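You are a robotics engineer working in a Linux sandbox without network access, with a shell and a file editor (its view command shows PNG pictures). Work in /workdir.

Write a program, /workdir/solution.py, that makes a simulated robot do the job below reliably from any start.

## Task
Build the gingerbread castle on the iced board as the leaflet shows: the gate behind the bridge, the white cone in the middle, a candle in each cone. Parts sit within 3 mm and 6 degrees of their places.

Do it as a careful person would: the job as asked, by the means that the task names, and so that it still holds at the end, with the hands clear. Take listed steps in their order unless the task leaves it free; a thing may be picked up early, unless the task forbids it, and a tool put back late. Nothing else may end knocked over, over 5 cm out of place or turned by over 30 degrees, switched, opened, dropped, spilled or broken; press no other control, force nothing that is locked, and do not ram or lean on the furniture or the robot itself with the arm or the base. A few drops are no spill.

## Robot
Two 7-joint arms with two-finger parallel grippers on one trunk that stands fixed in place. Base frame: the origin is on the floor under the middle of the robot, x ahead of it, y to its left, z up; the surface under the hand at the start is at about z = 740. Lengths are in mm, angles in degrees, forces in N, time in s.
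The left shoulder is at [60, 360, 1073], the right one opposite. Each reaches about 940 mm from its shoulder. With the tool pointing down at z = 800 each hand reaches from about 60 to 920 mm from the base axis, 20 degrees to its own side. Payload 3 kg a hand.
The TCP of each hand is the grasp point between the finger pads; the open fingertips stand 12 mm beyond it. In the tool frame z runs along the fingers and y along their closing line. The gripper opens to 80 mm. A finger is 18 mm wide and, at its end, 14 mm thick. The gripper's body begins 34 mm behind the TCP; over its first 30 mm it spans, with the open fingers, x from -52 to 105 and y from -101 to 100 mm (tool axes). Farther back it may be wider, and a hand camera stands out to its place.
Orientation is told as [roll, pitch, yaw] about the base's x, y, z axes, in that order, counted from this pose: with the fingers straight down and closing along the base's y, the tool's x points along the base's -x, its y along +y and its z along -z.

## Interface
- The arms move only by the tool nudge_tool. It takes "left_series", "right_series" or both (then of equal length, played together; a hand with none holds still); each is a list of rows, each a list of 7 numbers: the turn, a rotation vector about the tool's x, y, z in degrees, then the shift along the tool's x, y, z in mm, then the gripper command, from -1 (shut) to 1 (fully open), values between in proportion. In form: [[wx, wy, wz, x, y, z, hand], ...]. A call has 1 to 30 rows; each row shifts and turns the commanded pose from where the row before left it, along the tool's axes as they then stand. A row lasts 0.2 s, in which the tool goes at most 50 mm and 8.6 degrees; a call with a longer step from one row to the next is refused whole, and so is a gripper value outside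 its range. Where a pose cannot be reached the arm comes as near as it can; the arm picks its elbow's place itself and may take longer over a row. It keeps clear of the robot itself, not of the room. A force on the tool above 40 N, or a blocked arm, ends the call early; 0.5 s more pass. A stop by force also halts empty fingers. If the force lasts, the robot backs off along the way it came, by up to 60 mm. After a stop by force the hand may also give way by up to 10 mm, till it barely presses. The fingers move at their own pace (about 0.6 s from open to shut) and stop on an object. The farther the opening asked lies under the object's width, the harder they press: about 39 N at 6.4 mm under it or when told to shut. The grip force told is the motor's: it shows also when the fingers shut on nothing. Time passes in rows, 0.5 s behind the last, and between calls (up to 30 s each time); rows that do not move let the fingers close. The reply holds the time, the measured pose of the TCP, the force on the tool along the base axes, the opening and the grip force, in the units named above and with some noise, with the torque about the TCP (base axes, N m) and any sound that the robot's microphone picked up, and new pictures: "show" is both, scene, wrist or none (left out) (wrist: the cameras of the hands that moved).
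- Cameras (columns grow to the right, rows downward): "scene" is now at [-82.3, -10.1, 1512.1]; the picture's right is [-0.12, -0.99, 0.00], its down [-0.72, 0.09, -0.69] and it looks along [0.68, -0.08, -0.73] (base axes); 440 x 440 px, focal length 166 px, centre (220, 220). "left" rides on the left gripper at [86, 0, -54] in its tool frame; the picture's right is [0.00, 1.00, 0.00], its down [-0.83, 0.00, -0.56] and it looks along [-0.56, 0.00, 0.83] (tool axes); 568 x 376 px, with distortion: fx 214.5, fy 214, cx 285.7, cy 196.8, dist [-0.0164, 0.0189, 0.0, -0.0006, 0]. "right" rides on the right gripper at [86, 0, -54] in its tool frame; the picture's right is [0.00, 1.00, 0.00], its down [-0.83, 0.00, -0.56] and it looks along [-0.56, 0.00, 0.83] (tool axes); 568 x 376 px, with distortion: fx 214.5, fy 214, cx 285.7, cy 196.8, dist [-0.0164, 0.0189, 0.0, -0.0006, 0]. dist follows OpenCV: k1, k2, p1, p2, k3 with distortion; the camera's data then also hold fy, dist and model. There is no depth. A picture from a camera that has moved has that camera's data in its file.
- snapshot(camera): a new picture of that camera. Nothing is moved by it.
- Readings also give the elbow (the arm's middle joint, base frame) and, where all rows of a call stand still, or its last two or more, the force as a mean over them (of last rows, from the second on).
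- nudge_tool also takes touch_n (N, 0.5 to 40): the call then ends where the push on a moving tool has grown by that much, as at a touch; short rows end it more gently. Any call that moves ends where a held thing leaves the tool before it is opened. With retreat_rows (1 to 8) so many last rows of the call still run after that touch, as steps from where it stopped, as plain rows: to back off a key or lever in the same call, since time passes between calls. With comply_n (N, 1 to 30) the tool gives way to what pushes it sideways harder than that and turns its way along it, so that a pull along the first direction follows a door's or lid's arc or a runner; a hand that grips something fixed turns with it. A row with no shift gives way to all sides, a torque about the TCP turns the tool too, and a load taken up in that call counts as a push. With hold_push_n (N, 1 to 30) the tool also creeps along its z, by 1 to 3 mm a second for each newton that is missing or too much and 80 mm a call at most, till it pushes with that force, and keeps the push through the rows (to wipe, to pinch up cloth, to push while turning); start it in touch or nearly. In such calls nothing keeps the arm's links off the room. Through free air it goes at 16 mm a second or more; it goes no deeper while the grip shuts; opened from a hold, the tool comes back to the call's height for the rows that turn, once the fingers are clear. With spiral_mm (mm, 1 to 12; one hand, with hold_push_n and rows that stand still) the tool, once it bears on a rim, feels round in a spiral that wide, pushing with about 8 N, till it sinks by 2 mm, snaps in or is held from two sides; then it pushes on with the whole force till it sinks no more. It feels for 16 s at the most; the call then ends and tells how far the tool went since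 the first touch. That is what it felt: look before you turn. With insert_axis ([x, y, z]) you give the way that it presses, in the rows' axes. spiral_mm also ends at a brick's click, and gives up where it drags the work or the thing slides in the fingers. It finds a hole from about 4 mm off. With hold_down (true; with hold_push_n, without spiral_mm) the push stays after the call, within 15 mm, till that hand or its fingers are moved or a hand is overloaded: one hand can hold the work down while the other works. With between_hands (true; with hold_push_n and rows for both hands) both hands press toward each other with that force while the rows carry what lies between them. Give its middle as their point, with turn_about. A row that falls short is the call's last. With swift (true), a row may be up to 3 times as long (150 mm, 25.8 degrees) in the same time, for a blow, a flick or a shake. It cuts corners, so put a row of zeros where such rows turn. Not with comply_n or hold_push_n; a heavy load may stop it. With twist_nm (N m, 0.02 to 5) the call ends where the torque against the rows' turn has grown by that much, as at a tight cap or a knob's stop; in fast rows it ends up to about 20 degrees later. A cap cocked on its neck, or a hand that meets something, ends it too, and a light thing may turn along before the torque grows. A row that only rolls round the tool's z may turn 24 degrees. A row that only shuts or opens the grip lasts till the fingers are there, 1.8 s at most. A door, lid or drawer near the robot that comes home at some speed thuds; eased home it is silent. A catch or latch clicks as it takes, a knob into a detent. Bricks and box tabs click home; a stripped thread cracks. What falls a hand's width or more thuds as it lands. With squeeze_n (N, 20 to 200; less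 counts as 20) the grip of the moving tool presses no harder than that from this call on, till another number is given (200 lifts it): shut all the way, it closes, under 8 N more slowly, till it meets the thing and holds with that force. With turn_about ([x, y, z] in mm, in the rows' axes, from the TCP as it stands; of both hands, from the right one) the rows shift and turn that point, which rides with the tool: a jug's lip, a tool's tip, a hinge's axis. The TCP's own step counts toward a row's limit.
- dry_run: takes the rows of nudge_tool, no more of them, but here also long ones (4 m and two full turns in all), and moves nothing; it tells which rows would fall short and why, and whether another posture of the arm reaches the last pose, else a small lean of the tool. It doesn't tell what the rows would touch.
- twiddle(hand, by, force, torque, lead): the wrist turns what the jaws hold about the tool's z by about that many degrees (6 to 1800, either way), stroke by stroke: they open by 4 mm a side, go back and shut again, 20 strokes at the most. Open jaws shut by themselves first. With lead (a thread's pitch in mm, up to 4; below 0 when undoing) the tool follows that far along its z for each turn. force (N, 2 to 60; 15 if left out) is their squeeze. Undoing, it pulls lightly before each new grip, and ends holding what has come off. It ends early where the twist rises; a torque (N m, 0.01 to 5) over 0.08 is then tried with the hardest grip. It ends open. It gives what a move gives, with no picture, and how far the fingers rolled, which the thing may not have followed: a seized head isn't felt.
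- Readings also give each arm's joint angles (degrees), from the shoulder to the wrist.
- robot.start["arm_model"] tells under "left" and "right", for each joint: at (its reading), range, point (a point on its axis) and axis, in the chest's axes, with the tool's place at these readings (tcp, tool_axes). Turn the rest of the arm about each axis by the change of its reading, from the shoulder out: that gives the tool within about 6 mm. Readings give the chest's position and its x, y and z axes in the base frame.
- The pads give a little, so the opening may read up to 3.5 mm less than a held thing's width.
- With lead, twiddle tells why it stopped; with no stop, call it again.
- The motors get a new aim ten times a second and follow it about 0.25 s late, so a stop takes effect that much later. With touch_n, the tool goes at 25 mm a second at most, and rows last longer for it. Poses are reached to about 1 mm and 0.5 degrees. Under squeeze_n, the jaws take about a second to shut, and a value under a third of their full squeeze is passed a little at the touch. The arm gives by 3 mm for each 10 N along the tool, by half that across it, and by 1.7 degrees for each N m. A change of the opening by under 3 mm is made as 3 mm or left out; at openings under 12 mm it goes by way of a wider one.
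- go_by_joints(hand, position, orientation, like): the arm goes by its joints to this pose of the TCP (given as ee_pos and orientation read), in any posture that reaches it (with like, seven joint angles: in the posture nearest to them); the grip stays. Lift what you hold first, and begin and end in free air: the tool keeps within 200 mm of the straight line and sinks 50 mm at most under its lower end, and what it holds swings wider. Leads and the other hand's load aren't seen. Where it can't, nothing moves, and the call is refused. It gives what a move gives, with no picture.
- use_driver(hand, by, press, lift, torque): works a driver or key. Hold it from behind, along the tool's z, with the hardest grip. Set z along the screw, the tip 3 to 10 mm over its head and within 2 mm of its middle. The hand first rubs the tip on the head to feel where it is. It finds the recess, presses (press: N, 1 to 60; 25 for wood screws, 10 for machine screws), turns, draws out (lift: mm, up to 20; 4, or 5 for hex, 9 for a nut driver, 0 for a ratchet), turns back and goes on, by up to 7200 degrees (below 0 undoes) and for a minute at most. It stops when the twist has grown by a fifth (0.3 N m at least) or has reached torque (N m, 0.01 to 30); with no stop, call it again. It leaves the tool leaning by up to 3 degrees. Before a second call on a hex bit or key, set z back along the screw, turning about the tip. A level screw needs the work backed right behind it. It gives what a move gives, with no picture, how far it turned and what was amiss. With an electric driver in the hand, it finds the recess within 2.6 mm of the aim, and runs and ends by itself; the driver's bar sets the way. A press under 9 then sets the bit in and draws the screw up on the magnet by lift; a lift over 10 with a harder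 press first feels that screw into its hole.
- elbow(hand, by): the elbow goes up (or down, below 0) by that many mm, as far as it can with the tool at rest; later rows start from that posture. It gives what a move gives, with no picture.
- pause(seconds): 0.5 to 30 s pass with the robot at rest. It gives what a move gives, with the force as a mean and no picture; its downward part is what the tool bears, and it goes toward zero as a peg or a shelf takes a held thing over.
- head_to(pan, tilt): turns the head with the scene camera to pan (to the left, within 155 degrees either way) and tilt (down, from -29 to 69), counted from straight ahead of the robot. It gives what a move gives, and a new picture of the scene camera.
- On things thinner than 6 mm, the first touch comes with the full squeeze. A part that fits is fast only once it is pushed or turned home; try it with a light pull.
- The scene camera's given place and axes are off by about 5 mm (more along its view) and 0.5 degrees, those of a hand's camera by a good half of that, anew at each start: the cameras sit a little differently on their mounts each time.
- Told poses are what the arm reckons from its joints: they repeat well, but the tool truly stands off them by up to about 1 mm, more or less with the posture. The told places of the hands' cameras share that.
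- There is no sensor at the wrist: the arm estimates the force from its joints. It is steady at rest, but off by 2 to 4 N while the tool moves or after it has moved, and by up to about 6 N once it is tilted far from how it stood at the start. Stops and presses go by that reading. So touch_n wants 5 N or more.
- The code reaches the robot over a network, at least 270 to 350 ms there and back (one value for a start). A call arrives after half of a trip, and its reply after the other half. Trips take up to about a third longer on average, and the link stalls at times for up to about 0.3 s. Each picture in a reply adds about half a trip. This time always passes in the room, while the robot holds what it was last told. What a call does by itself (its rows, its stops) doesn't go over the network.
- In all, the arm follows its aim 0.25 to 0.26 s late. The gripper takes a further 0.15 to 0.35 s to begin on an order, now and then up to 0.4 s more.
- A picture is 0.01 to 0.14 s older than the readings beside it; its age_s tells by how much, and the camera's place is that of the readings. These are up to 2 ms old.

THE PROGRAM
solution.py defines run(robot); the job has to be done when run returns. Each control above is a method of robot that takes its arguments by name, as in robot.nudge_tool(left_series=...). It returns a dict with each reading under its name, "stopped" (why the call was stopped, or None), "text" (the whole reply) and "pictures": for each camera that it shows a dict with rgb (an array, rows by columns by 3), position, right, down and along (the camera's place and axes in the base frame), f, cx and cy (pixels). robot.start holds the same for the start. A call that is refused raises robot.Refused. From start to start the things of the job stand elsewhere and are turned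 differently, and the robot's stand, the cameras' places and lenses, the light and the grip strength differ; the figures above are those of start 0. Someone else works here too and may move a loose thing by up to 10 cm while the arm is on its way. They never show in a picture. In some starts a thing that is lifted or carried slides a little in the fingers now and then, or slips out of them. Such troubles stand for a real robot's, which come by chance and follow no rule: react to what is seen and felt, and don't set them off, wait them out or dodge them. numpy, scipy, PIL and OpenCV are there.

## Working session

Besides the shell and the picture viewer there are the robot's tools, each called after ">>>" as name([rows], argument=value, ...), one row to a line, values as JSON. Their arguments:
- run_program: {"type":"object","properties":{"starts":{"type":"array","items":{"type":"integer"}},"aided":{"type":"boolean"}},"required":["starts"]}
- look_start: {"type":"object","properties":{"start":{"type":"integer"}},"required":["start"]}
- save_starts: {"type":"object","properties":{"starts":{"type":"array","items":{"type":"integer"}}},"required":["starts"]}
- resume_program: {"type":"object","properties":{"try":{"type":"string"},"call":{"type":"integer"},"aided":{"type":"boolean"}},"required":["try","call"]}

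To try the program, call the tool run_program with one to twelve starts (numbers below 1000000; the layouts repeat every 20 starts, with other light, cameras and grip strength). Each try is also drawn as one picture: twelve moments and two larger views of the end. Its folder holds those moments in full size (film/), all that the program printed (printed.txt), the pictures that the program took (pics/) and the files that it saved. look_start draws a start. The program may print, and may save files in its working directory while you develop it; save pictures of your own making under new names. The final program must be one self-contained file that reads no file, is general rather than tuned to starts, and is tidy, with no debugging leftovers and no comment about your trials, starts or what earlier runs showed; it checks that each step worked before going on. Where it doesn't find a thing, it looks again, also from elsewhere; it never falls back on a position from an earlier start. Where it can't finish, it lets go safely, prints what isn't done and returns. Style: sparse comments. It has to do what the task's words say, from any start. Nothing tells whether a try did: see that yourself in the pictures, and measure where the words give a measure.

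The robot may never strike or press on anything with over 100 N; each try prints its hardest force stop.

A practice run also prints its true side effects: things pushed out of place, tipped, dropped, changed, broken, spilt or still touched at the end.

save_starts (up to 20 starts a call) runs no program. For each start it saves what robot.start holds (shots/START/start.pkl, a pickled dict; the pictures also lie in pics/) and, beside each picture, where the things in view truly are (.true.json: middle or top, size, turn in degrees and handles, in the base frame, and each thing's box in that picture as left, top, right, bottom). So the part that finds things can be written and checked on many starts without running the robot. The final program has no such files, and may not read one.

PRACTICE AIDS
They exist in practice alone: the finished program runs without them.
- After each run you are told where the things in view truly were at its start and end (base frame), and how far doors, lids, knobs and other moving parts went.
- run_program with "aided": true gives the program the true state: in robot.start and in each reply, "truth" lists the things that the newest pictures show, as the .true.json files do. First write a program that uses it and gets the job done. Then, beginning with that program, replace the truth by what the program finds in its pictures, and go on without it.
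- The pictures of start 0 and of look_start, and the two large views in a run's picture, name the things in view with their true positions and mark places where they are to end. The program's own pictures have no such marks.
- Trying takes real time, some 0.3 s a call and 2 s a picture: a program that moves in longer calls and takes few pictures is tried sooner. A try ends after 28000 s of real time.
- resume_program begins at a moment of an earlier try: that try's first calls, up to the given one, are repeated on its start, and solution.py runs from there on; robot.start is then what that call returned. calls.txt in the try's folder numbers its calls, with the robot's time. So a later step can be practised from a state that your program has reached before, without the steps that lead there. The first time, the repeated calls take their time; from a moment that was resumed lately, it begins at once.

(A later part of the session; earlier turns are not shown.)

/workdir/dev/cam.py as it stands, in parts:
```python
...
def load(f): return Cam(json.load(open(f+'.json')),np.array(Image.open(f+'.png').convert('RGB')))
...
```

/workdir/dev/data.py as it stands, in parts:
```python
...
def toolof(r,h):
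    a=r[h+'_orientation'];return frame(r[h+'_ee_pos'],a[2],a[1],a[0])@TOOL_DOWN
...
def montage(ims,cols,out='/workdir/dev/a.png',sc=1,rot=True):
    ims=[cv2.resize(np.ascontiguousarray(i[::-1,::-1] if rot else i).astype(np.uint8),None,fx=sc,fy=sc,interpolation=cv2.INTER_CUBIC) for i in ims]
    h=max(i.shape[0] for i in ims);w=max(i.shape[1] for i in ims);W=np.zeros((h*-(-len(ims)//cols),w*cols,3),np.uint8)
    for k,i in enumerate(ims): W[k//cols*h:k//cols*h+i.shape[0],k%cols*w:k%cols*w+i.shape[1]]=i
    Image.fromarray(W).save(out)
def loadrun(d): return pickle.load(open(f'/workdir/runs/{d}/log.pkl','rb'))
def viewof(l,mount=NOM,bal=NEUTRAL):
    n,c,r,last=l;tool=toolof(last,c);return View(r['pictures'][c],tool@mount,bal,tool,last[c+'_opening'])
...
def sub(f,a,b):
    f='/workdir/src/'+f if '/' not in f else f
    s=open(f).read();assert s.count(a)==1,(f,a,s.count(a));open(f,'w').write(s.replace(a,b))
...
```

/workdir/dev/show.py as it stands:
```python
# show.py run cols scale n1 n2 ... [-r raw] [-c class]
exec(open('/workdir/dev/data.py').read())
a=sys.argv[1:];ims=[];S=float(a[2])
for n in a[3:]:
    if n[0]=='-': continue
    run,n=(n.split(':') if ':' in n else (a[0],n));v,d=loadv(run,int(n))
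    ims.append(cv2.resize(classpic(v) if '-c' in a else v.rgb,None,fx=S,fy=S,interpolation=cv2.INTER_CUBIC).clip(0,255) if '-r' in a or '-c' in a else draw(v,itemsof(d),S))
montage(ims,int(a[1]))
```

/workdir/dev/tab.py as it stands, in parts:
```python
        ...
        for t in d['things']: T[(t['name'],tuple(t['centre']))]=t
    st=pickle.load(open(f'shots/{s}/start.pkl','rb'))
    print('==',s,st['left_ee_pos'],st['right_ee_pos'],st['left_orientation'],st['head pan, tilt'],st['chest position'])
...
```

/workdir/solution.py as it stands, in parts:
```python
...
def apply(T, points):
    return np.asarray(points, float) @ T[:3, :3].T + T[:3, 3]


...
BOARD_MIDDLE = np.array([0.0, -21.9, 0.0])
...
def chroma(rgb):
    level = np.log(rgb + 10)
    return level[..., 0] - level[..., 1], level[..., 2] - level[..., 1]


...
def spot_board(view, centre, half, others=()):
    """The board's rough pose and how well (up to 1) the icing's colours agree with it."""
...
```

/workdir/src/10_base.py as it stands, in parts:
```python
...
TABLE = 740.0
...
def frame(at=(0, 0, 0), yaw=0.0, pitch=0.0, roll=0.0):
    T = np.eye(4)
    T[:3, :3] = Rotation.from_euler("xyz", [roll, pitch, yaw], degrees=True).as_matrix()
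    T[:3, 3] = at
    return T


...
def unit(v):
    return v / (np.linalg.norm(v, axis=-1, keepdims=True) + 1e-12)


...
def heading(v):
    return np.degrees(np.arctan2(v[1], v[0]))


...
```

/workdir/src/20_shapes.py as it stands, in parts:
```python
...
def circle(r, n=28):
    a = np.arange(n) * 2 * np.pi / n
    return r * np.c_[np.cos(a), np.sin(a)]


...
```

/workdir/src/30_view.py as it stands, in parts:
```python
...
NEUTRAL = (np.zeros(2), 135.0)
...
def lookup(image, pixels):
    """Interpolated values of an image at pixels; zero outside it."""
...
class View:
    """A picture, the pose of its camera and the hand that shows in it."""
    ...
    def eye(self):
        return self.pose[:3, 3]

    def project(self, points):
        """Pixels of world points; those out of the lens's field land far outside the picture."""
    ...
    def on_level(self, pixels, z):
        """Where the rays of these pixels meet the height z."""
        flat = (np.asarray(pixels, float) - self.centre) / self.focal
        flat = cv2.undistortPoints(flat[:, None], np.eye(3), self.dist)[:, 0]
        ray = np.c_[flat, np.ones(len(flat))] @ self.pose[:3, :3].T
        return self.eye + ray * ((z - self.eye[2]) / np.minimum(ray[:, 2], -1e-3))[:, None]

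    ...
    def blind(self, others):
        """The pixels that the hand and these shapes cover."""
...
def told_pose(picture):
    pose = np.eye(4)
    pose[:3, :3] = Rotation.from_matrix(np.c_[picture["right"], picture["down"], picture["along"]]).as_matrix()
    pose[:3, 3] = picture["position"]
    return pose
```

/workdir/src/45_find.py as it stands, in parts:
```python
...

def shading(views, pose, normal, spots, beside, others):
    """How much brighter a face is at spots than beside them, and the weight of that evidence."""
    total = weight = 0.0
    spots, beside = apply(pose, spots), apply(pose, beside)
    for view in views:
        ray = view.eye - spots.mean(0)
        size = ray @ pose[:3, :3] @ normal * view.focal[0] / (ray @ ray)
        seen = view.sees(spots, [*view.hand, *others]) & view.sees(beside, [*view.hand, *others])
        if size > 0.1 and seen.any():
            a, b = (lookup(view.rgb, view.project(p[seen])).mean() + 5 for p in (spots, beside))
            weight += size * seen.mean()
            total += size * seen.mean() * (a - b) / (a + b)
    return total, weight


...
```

```bash
cd /workdir && ls -la --time-style=full-iso runs/009_start14 runs/009_start14/film | head -40; ls runs/009_start14/pics | tail -5; ls -la --time-style=full-iso runs/009_start0/log.txt runs/009_start3/log.txt runs/009_start14/v | head -12; python3 -c "
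import pickle;s=pickle.load(open('shots/14/start.pkl','rb'));print(s.keys());print(s['arm_model']['left']);print(s['text'])"
```

```text
runs/009_start14:
total 1612
drwxr-xr-x  5 agent agent    4096 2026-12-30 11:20:06.635229953 +0000 .
drwxr-xr-x 17 agent agent    4096 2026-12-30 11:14:47.419216489 +0000 ..
-rw-r--r--  1 agent agent    2002 1970-01-01 00:00:00.000000000 +0000 calls.txt
drwxr-xr-x  2 agent agent    4096 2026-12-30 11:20:06.567229950 +0000 film
-rw-r--r--  1 agent agent 1546190 1970-01-01 00:00:00.000000000 +0000 film.png
-rw-r--r--  1 agent agent    8232 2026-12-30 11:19:40.043908042 +0000 log.txt
drwxr-xr-x  2 agent agent    4096 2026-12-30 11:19:32.568240325 +0000 pics
-rw-r--r--  1 agent agent     231 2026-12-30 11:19:40.043908042 +0000 printed.txt
-rw-r--r--  1 agent agent   57837 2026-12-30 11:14:47.426928927 +0000 solution.py
drwxr-xr-x  2 agent agent    4096 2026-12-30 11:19:32.607228518 +0000 v

runs/009_start14/film:
total 2760
drwxr-xr-x 2 agent agent   4096 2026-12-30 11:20:06.567229950 +0000 .
drwxr-xr-x 5 agent agent   4096 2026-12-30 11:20:06.635229953 +0000 ..
-rw-r--r-- 1 agent agent 258487 1970-01-01 00:00:00.000000000 +0000 00_0s.png
-rw-r--r-- 1 agent agent 226530 1970-01-01 00:00:00.000000000 +0000 01_12s.png
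-rw-r--r-- 1 agent agent 226458 1970-01-01 00:00:00.000000000 +0000 02_32s.png
-rw-r--r-- 1 agent agent 223916 1970-01-01 00:00:00.000000000 +0000 03_47s.png
-rw-r--r-- 1 agent agent 226717 1970-01-01 00:00:00.000000000 +0000 04_65s.png
-rw-r--r-- 1 agent agent 228020 1970-01-01 00:00:00.000000000 +0000 05_79s.png
-rw-r--r-- 1 agent agent 228237 1970-01-01 00:00:00.000000000 +0000 06_98s.png
-rw-r--r-- 1 agent agent 226632 1970-01-01 00:00:00.000000000 +0000 07_113s.png
-rw-r--r-- 1 agent agent 227741 1970-01-01 00:00:00.000000000 +0000 08_138s.png
-rw-r--r-- 1 agent agent 228471 1970-01-01 00:00:00.000000000 +0000 09_156s.png
-rw-r--r-- 1 agent agent 227346 1970-01-01 00:00:00.000000000 +0000 10_187s.png
-rw-r--r-- 1 agent agent 263676 1970-01-01 00:00:00.000000000 +0000 11_208s.png
109_right.png
111_right.json
111_right.png
117_right.json
117_right.png
-rw-r--r-- 1 agent agent 17367 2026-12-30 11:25:16.535243024 +0000 runs/009_start0/log.txt
-rw-r--r-- 1 agent agent  4873 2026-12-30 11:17:46.878464560 +0000 runs/009_start3/log.txt

runs/009_start14/v:
total 20312
drwxr-xr-x 2 agent agent   4096 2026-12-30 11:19:32.607228518 +0000 .
drwxr-xr-x 5 agent agent   4096 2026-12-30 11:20:06.635229953 +0000 ..
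-rw-r--r-- 1 agent agent 644162 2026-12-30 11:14:58.911216974 +0000 001.pkl
-rw-r--r-- 1 agent agent 644164 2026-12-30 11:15:04.387953858 +0000 002.pkl
-rw-r--r-- 1 agent agent 644164 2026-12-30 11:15:09.161521782 +0000 003.pkl
-rw-r--r-- 1 agent agent 644213 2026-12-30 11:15:15.520080690 +0000 004.pkl
-rw-r--r-- 1 agent agent 644213 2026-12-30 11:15:20.595236130 +0000 005.pkl
dict_keys(['stopped', 'text', 'clock', 'left_ee_pos', 'left_orientation', 'left_ft_force', 'left_ft_torque', 'left_opening', 'left_grip_force', 'left_joint angles', 'left_elbow', 'right_ee_pos', 'right_orientation', 'right_ft_force', 'right_ft_torque', 'right_opening', 'right_grip_force', 'right_joint angles', 'right_elbow', 'chest position', 'chest axes', 'head pan, tilt', 'pictures', 'arm_model'])
{'at': [8.38, 5.86, 5.67, 116.57, -0.68, 57.6, 14.36], 'range': [[-164.0, 164.0], [-99.0, 99.0], [-164.0, 164.0], [6.0, 174.0], [-164.0, 164.0], [-33.0, 179.0], [-209.0, 119.0]], 'point': [[60.0, 360.0, 0.0], [60.0, 360.0, 0.0], [91.9, 355.3, 314.3], [171.5, 335.3, 306.0], [528.6, 244.8, 169.8], [528.6, 244.8, 169.8], [613.9, 222.9, 62.8]], 'axis': [[0.0, 0.0, -1.0], [0.1457, 0.9893, 0.0], [-0.101, 0.0149, -0.9948], [0.2422, 0.9702, -0.0101], [-0.8178, 0.2098, 0.5359], [0.2484, 0.9687, -0.0001], [0.0001, 0.0, 1.0]], 'slides': [False, False, False, False, False, False, False], 'tcp': [613.9, 222.9, -37.2], 'tool_axes': [[-1.0, 0.0003, 0.0001], [0.0003, 1.0, 0.0], [-0.0001, 0.0, -1.0]]}
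clock: 0.0
left_ee_pos: [613.8, 222.9, 1035.8]
left_orientation: [0.0, 0.0, 0.0]
left_ft_force: [0.0, 0.0, 0.0]
left_ft_torque: [0.0, 0.0, 0.0]
left_opening: 80.0
left_grip_force: 0.1
left_joint angles: [8.4, 5.9, 5.7, 116.6, -0.7, 57.6, 14.4]
left_elbow: [171.9, 335.1, 1378.9]
right_ee_pos: [593.0, -371.3, 1074.5]
right_orientation: [0.0, 0.0, 0.0]
right_ft_force: [0.0, 0.0, 0.0]
right_ft_torque: [0.0, 0.0, 0.0]
right_opening: 80.0
right_grip_force: 0.0
right_joint angles: [-1.1, -2.5, -0.1, 121.1, 0.0, 61.5, -1.2]
right_elbow: [127.9, -360.9, 1392.1]
chest position: [0.0, -0.0, 1073.1]
chest axes: [[1.0, -0.0002, 0.0], [0.0002, 1.0, 0.0], [0.0, 0.0, 1.0]]
head pan, tilt: [-11.3, 43.4]
```

```bash
cd /workdir && python3 - <<'E'
from PIL import Image
import glob
fs=['runs/009_start14/film/00_0s.png','runs/009_start14/film/04_65s.png','runs/009_start14/film/10_187s.png','runs/009_start14/film/11_208s.png']
ims=[Image.open(f).convert('RGB') for f in fs];print([i.size for i in ims])
W=Image.new('RGB',(1320,1320))
for k,i in enumerate(ims): W.paste(i.resize((660,660),Image.LANCZOS),(k%2*660,k//2*660))
W.save('dev/a.png')
E
```

```text
[(640, 400), (640, 400), (640, 400), (640, 400)]
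```

View /workdir/dev/a.png

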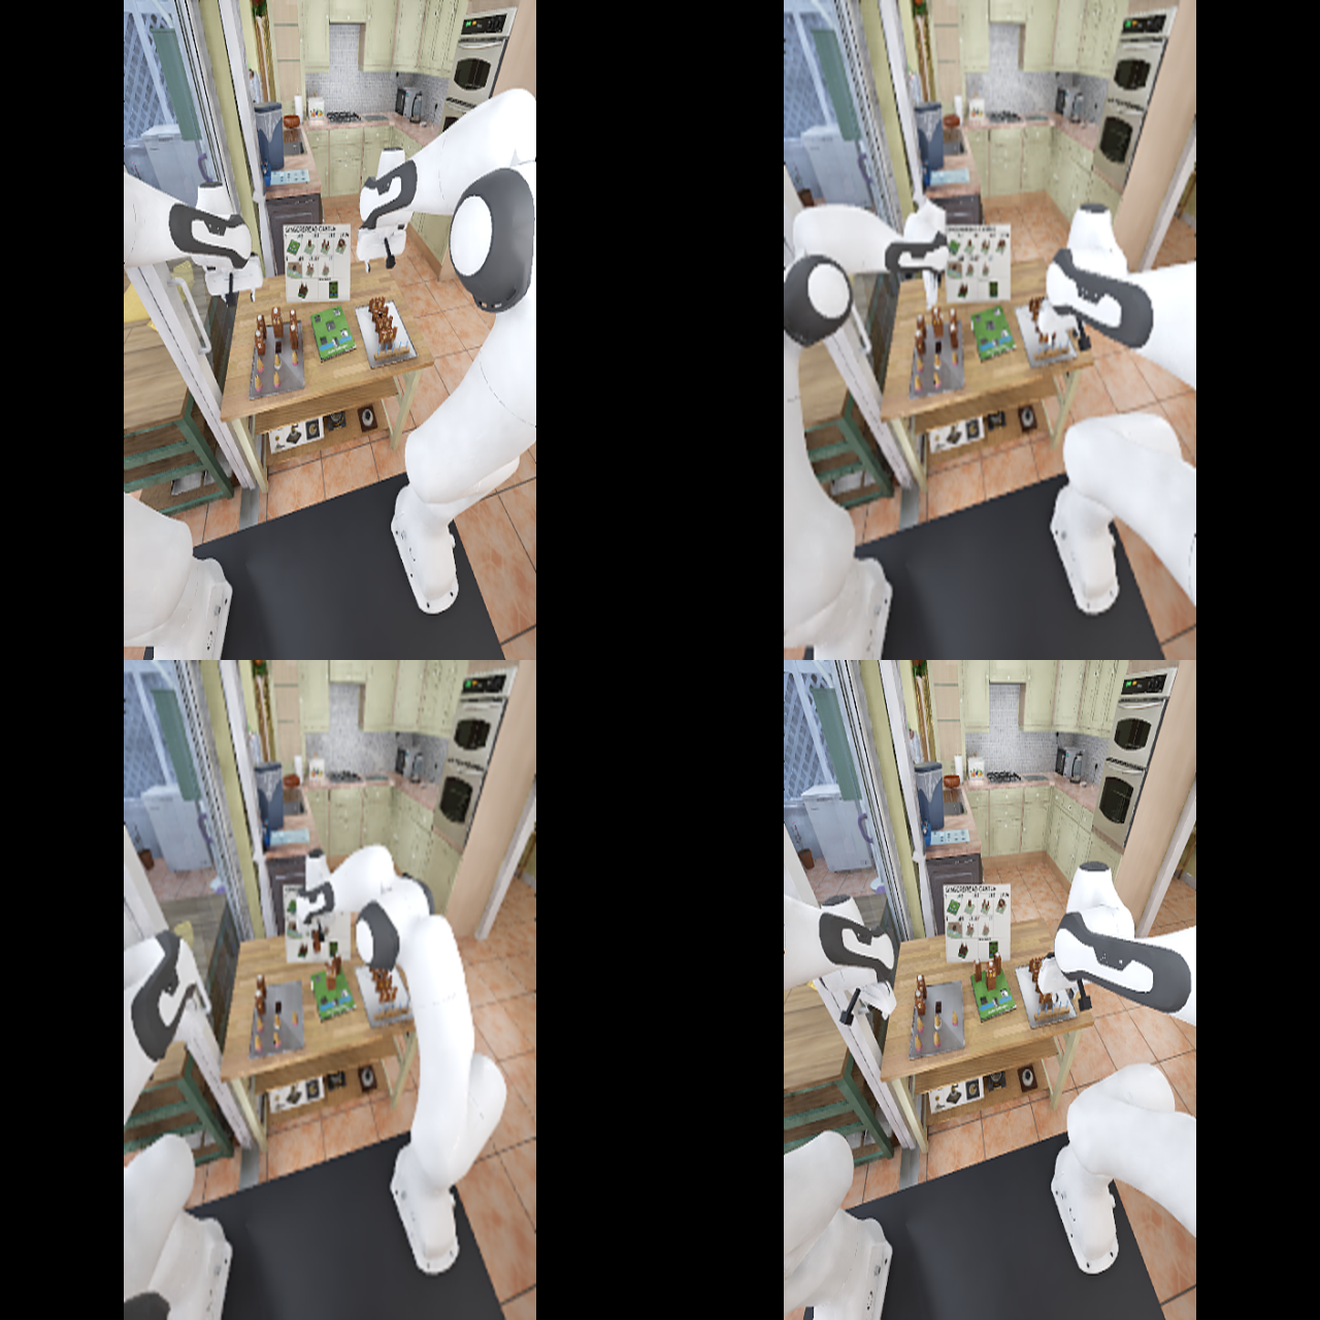

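```bash
cd /workdir && cat > dev/t.py <<'E'
exec(open('/workdir/dev/data.py').read())
import json
ims=[]
for s in (14,0,16,19,17,3):
    st=pickle.load(open(f'shots/{s}/start.pkl','rb'));p=st['pictures']['scene'];v=View(p,told_pose(p))
    xs,ys=np.arange(1300,99,-4.),np.arange(800,-801,-4.)
    for z in (740,):
        P=np.stack([*np.meshgrid(xs,ys,indexing='ij'),np.full((len(xs),len(ys)),z)],-1)
        im=lookup(v.rgb,v.project(P)).astype(np.uint8).copy()
        for y in range(-800,801,100): cv2.line(im,((800-y)//4,0),((800-y)//4,8),(255,255,0) if y else (255,0,0),1);
        for y in range(-800,801,100):
            for x in range(100,1301,100): cv2.circle(im,((800-y)//4,(1300-x)//4),1,(255,0,0) if y==0 or x==500 else (0,0,255),-1)
        cv2.putText(im,str(s),(5,20),0,.6,(255,255,255),2);ims.append(im)
montage(ims,3,rot=False,sc=1.2)
E
python3 dev/t.py
```

```text
(no output)
```

View /workdir/dev/a.png

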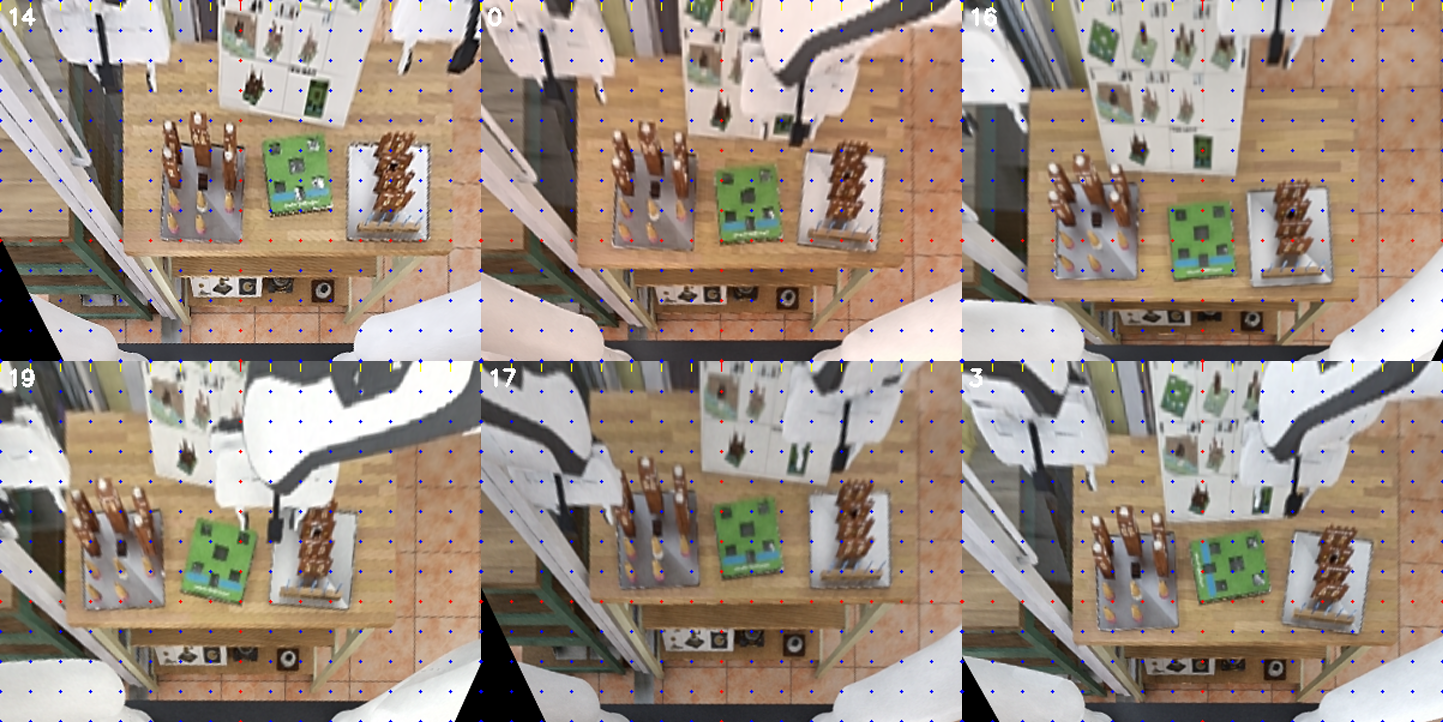

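```bash
cd /workdir && cat > dev/t.py <<'E'
exec(open('/workdir/dev/data.py').read())
L=loadrun('006_start19');ls=[l for l in L if l[1]=='left'];print([(l[0],toolof(l[3],'left')[:3,3].round(),l[3]['left_orientation'],l[3]['left_elbow']) for l in ls])
ims=[viewof(l).rgb for l in ls if l[0]!='cal']
for s in (19,14,3):
    st=pickle.load(open(f'shots/{s}/start.pkl','rb'));ims.append(st['pictures']['left']['rgb']);print(st['left_ee_pos'])
montage(ims,2,sc=1.2)
E
python3 dev/t.py
```

```text
[('survey', array([488., 392., 956.]), [0.1, -4.9, 0.0], [77.0, 359.9, 1399.0]), ('survey', array([629., 397., 962.]), [-0.1, 19.7, -60.2], [229.0, 362.0, 1353.1]), ('survey', array([602., 354., 957.]), [0.0, 9.6, 60.4], [195.0, 360.1, 1370.1]), ('cal', array([566.,  46., 900.]), [0.1, -5.0, 32.7], [224.0, 269.0, 1340.0]), ('cal', array([544., 111., 889.]), [0.2, -15.2, -27.3], [202.8, 313.9, 1363.0]), ('cal', array([611., 131., 900.]), [-0.5, -5.0, -87.1], [258.0, 347.2, 1333.1])]
[444.1, 412.0, 1055.7]
[613.8, 222.9, 1035.8]
[509.5, 270.2, 1053.4]
```

View /workdir/dev/a.png

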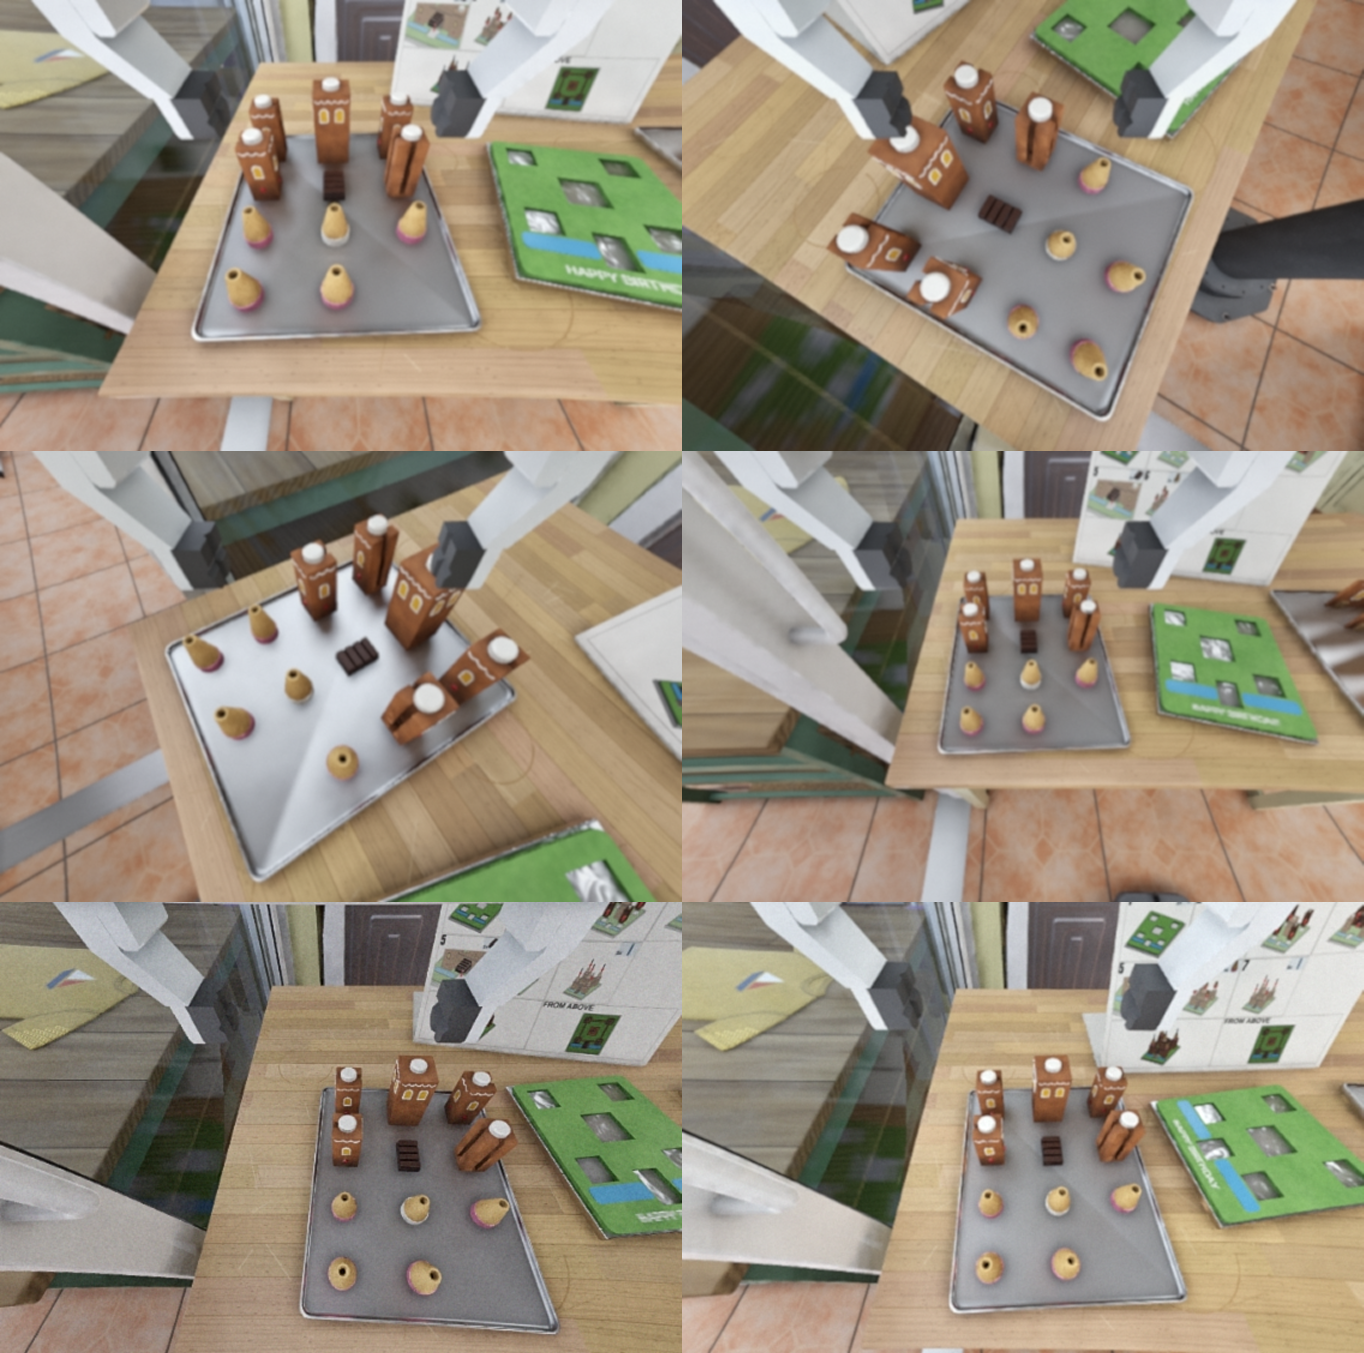

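```bash
cd /workdir && cat > dev/t.py <<'E'
exec(open('/workdir/dev/data.py').read())
def px(p,o): q=(np.array(p)-o+.5)/1.2-.5;return np.array([567,375])-q
V={}
for s in (19,14,3):
    st=pickle.load(open(f'shots/{s}/start.pkl','rb'));p=st['pictures']['left'];V[s]=View(p,told_pose(p))
O={19:(682,451),14:(0,902),3:(682,902)}
far={19:(957,519),14:(272,987),3:(955,990)};C={}
for s in V: C[s]=V[s].on_level([px(far[s],O[s])],740)[0];print(s,'far',C[s])
print('near19',V[19].on_level([px((886,782),O[19])],740),'near3',V[3].on_level([px((862,1349),O[3])],740),'edge14',V[14].on_level([px((192,1280),O[14])],740))
def tri(pts):
    A=0;b=0
    for s,p in pts.items():
        e=V[s].eye-C[s]*(1,1,0)-(700,0,0)*np.array([-1,0,0]);d=unit(V[s].on_level([px(p,O[s])],740)[0]-V[s].eye);M=np.eye(3)-np.outer(d,d);A=A+M;b=b+M@e
    return np.linalg.solve(A,b)
print('handle end',tri({19:(840,637),14:(100,1210),3:(797,1198)}))
# vertical edges of the stile: intersect in plan
def line(pts):
    A=0;b=0
    for s,p in pts.items():
        e=(V[s].eye-C[s]+(700,0,0))[:2];d=unit((V[s].on_level([px(p,O[s])],740)[0]-V[s].eye)[:2]);M=np.eye(2)-np.outer(d,d);A=A+M;b=b+M@e
    return np.linalg.solve(A,b)
print('stile far edge',line({19:(850,668),14:(100,1185),3:(800,1175)}))
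print('stile near edge',line({19:(790,705),14:(100,1262),3:(800,1268)}))
print('handle',line({19:(760,553),14:(30,1193),3:(720,1185)}))
E
python3 dev/t.py
```

```text
19 far [1117.07  594.91  740.  ]
14 far [1161.66  389.65  740.  ]
3 far [1074.93  440.75  740.  ]
near19 [[421.69 592.22 740.  ]] near3 [[373.48 440.47 740.  ]] edge14 [[538.74 391.58 740.  ]]
handle end [110.    -1.4  910.86]
stile far edge [156.31  76.55]
stile near edge [ 85.03 113.98]
handle [104.95  -2.91]
```

```bash
cd /workdir
python3 dev/show.py 009_start0 2 1.2 60 61 13 12
```

```text
(no output)
```

View /workdir/dev/a.png

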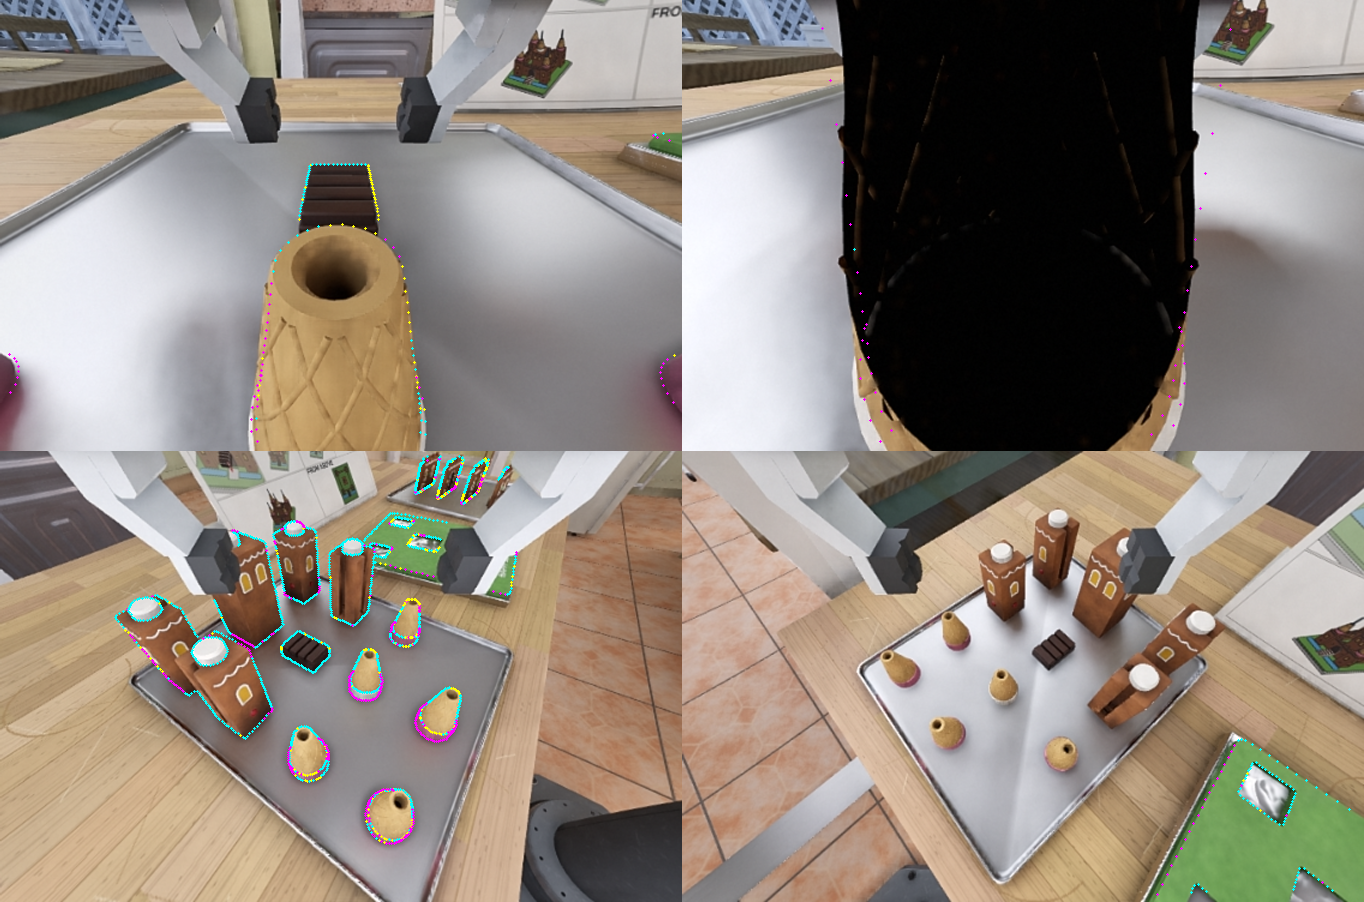

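```bash
cd /workdir && ls -la --time-style=full-iso runs/008_start0/v/00[12].pkl runs/008_start0/v/058.pkl runs/008_start0/solution.py runs/009_start0/v/0{01,20,33,61}.pkl| awk '{print $7,$9}'; cat > dev/t.py <<'E'
exec(open('/workdir/dev/data.py').read())
import json
def wood(v):
    r,b=chroma(cv2.GaussianBlur(v.rgb,(0,0),0.6));return np.float32(np.dstack([r,b,v.rgb.mean(2)]))
ims=[]
for s in range(20):
    st=pickle.load(open(f'shots/{s}/start.pkl','rb'));row=[]
    for c in ('scene','left'):
        p=st['pictures'][c];v=View(p,told_pose(p))
        xs,ys=np.arange(1200,199,-5.),np.arange(750,-251,-5.)
        P=np.stack([*np.meshgrid(xs,ys,indexing='ij'),np.full((len(xs),len(ys)),740)],-1)
        px=v.project(P);im=lookup(v.rgb,px);w=lookup(wood(v),px)
        if c=='scene':
            B,_=spot_board(v,(600,0),440);m=apply(B,BOARD_MIDDLE)
        q=v.project(np.array([[m[0]+dx,m[1]+dy,740] for dx in range(-150,150,10) for dy in (150,160,-150)]));print(s,c,np.median(lookup(wood(v),q),0),end=' ')
        row.append(im)
    print();ims.append(np.hstack(row))
montage(ims,4,rot=False,sc=0.9)
E
python3 dev/t.py
```

```text
11:01:18.655728549 runs/008_start0/solution.py
11:01:26.149920999 runs/008_start0/v/001.pkl
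11:01:29.891072525 runs/008_start0/v/002.pkl
11:11:17.664702513 runs/008_start0/v/058.pkl
11:14:56.933589076 runs/009_start0/v/001.pkl
11:17:19.867727821 runs/009_start0/v/020.pkl
11:19:42.001563553 runs/009_start0/v/033.pkl
11:25:16.513599694 runs/009_start0/v/061.pkl
0 scene [  0.26  -0.33 127.27] 0 left [  0.15  -0.22 127.53] 
1 scene [  0.15  -0.25 115.2 ] 1 left [  0.21  -0.28 129.13] 
2 scene [  0.16  -0.21 124.78] 2 left [  0.08  -0.17 117.59] 
3 scene [  0.17  -0.27 124.51] 3 left [  0.14  -0.25 152.37] 
4 scene [  0.14  -0.27 135.99] 4 left [  0.13  -0.21 142.51] 
5 scene [  0.19  -0.26 129.23] 5 left [  0.12  -0.22 127.38] 
6 scene [  0.17  -0.25 147.56] 6 left [  0.15  -0.24 154.95] 
7 scene [  0.13  -0.25 168.26] 7 left [  0.17  -0.26 135.07] 
8 scene [  0.16  -0.16 138.94] 8 left [  0.13  -0.22 135.66] 
9 scene [  0.16  -0.24 121.83] 9 left [  0.02  -0.01 128.16] 
10 scene [  0.15  -0.27 147.87] 10 left [  0.12  -0.24 165.55] 
11 scene [  0.16  -0.24 115.24] 11 left [  0.     0.   104.77] 
12 scene [  0.13  -0.22 139.88] 12 left [  0.18  -0.26 162.02] 
13 scene [  0.21  -0.24 114.86] 13 left [  0.     0.   125.27] 
14 scene [  0.18  -0.26 142.  ] 14 left [  0.14  -0.22 114.23] 
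15 scene [  0.19  -0.29 138.27] 15 left [  0.17  -0.26 155.26] 
16 scene [  0.17  -0.29 138.37] 16 left [  0.15  -0.25 144.16] 
17 scene [  0.18  -0.26 113.22] 17 left [  0.06  -0.03 152.42] 
18 scene [  0.16  -0.22 127.29] 18 left [  0.06  -0.06 123.73] 
19 scene [  0.16  -0.3  150.57] 19 left [  0.16  -0.25 138.5 ] 
```

View /workdir/dev/a.png

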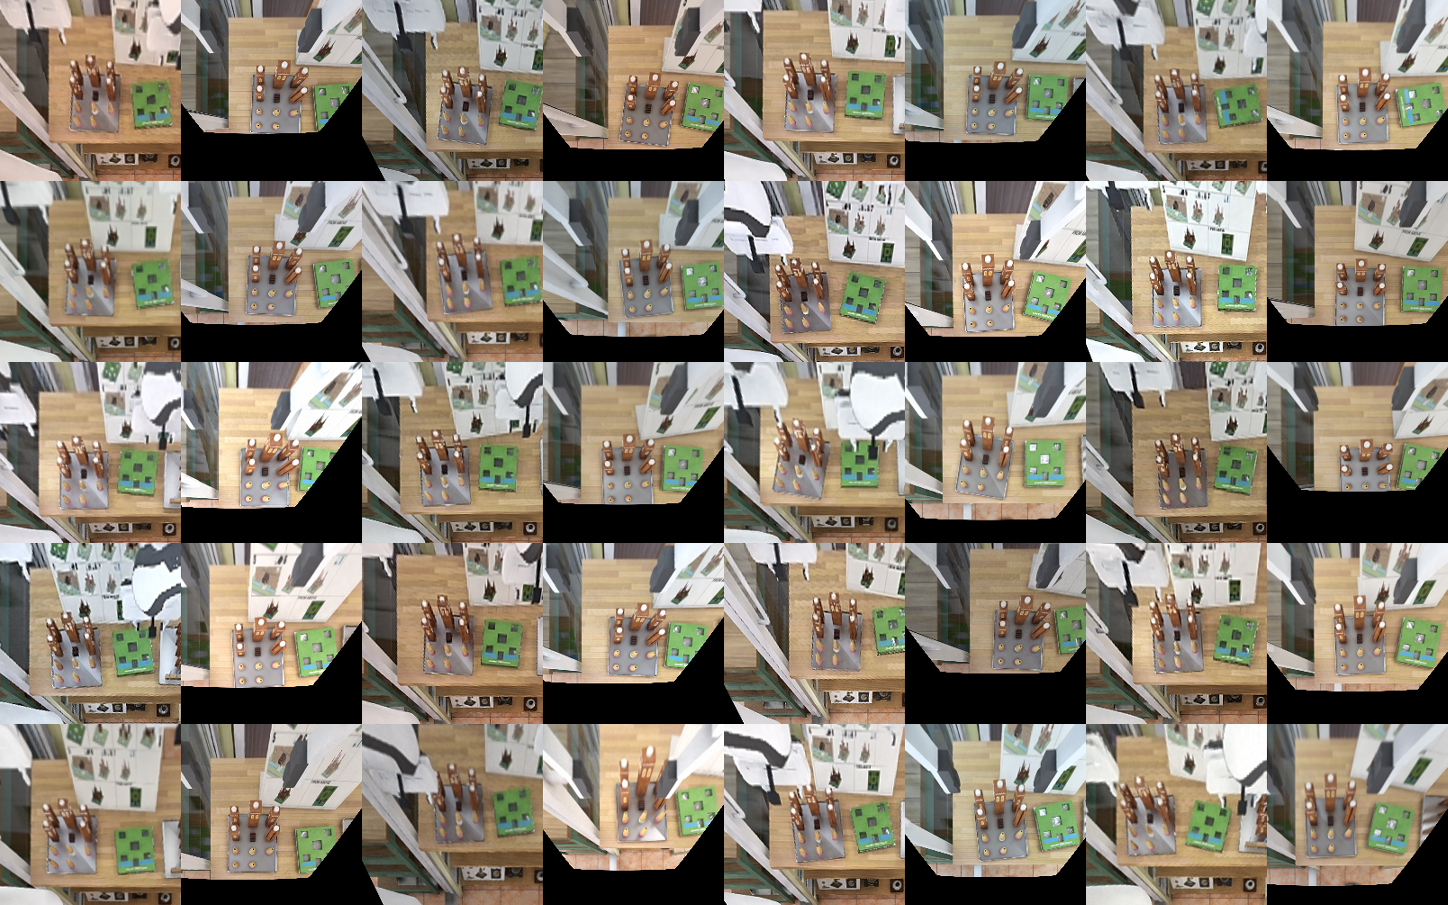

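```bash
cd /workdir && python3 dev/show.py 009_start0 2 1.2 4 6 41 43 -r
```

```text
(no output)
```

View /workdir/dev/a.png

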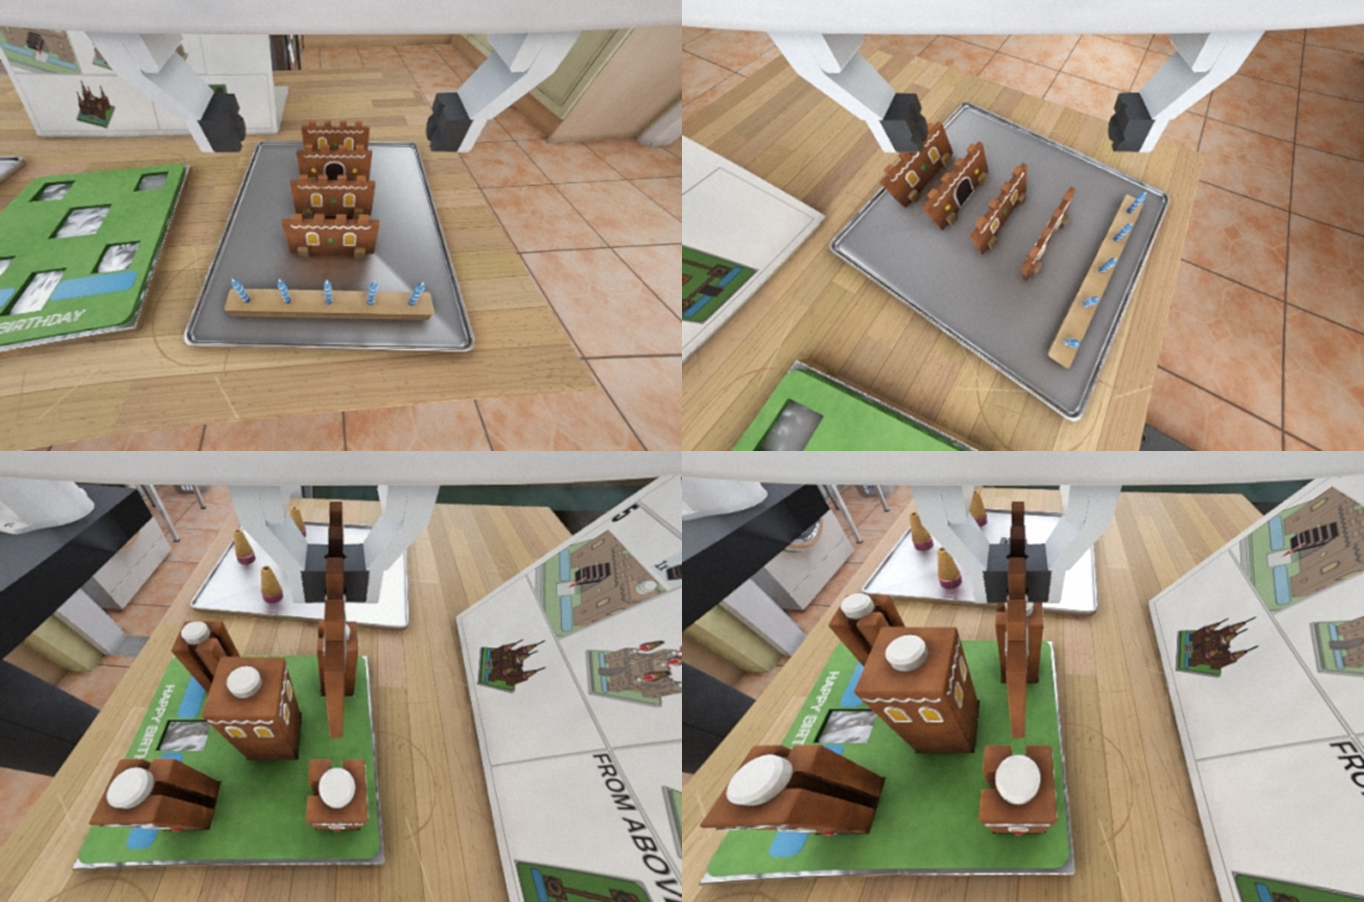

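```bash
cd /workdir && python3 - <<'E'
exec(open('/workdir/dev/data.py').read())
sub('45_find.py','''def shading(views''','''def find_border(views, origin, yaws, ahead, span):
    """The frame on the straight line where the table's warm colour ends, and how clear that is.

    The line is sought at the distances ahead from origin, in the directions yaws.
    """
    xs = np.arange(*ahead, 3.0)
    mesh = np.stack(np.broadcast_arrays(xs[:, None], np.arange(*span, 10.0), 0), -1)
    maps = [np.float32(np.dstack([np.clip(np.subtract(*chroma(v.rgb)), 0.1, 0.4), 1 - v.blind([])])) for v in views]
    best = (None, 0)
    for yaw in yaws:
        points = apply(frame((*origin[:2], TABLE), yaw), mesh)
        warmth, seen = np.moveaxis([lookup(m, v.project(points)) for m, v in zip(maps, views)], -1, 0)
        seen = (seen[:, :-4] > 0.9) & (seen[:, 4:] > 0.9)
        drop = ((warmth[:, :-4] - warmth[:, 4:]) * seen).sum((0, 2)) / (seen.sum((0, 2)) + 15)
        if drop.max() > best[1]:
            best = frame((*origin[:2], TABLE), yaw) @ frame((xs[drop.argmax() + 2], 0, 0)), drop.max()
    return best


def shading(views''')
E
cat > dev/t.py <<'E'
exec(open('/workdir/dev/data.py').read())
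import time
ims=[]
for s in range(20):
    st=pickle.load(open(f'shots/{s}/start.pkl','rb'));p=st['pictures']
    V=[View(p['scene'],told_pose(p['scene']))]+[View(p[h],told_pose(p[h]),NEUTRAL,toolof(st,h),80) for h in ('left','right')]
    B,_=spot_board(V[0],(600,0),440);m=apply(B,BOARD_MIDDLE);t=time.time()
    E,e=find_border(V,m,range(84,97,2),(380,800),(-380,100));L,l=find_border(V,m,range(-16,17,2),(125,420),(-130,130))
    print(s,m[:2].round(),'edge',(E[:2,3]-m[:2]).round(),heading(E[:,0]).round(),'%.2f'%e,'leaf',(L[:2,3]-m[:2]).round(),heading(L[:,0]).round(),'%.2f'%l,'%.2f'%(time.time()-t))
    v=V[0];xs,ys=np.arange(1200,299,-4.),np.arange(750,-451,-4.)
    P=np.stack([*np.meshgrid(xs,ys,indexing='ij'),np.full((len(xs),len(ys)),740)],-1);im=lookup(v.rgb,v.project(P)).astype(np.uint8).copy()
    for T in (E,L):
        q=apply(T,[(0,-290,0),(0,290,0)]);cv2.line(im,*[(int((750-a[1])/4),int((1200-a[0])/4)) for a in q],(255,0,0),1)
    ims.append(im)
montage(ims,5,rot=False)
E
python3 dev/t.py
```

```text
0 [608. -88.] edge [  0. 578.] 90.0 0.10 leaf [224.  -8.] -2.0 0.16 0.04
1 [ 604. -128.] edge [  0. 533.] 90.0 0.10 leaf [185. -13.] -4.0 0.18 0.06
2 [660. -32.] edge [ 20. 581.] 88.0 0.09 leaf [191.  -7.] -2.0 0.11 0.03
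3 [600. -92.] edge [ 19. 539.] 88.0 0.11 leaf [176.   6.] 2.0 0.17 0.04
4 [620. -92.] edge [ 21. 593.] 88.0 0.10 leaf [197.   0.] 0.0 0.15 0.03
5 [ 632. -128.] edge [ 19. 533.] 88.0 0.10 leaf [188.  -7.] -2.0 0.10 0.03
6 [544. -16.] edge [ 18. 515.] 88.0 0.10 leaf [199. -21.] -6.0 0.20 0.03
7 [596. -84.] edge [  0. 572.] 90.0 0.07 leaf [165. -23.] -8.0 0.14 0.03
8 [580. -12.] edge [  0. 557.] 90.0 0.14 leaf [188.   0.] 0.0 0.13 0.03
9 [604.  -4.] edge [  0. 554.] 90.0 0.08 leaf [192.  27.] 8.0 0.17 0.03
10 [620.  -4.] edge [ 19. 551.] 88.0 0.05 leaf [223.  16.] 4.0 0.09 0.03
11 [592. -76.] edge [  0. 575.] 90.0 0.09 leaf [188.  13.] 4.0 0.17 0.03
12 [584.  12.] edge [  0. 581.] 90.0 0.08 leaf [176.   0.] 0.0 0.13 0.03
13 [628. -24.] edge [-40. 571.] 94.0 0.08 leaf [215.   8.] 2.0 0.15 0.03
14 [ 708. -184.] edge [ 20. 587.] 88.0 0.13 leaf [191. -34.] -10.0 0.21 0.03
15 [648. -76.] edge [  0. 584.] 90.0 0.08 leaf [194.  14.] 4.0 0.15 0.03
16 [488.   4.] edge [  0. 584.] 90.0 0.12 leaf [239.  -8.] -2.0 0.15 0.03
17 [696. -88.] edge [ 19. 536.] 88.0 0.12 leaf [226. -24.] -6.0 0.11 0.03
18 [620. -72.] edge [-43. 414.] 96.0 0.06 leaf [191. -13.] -4.0 0.17 0.03
19 [620.  68.] edge [ 19. 533.] 88.0 0.08 leaf [228. -48.] -12.0 0.13 0.03
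```

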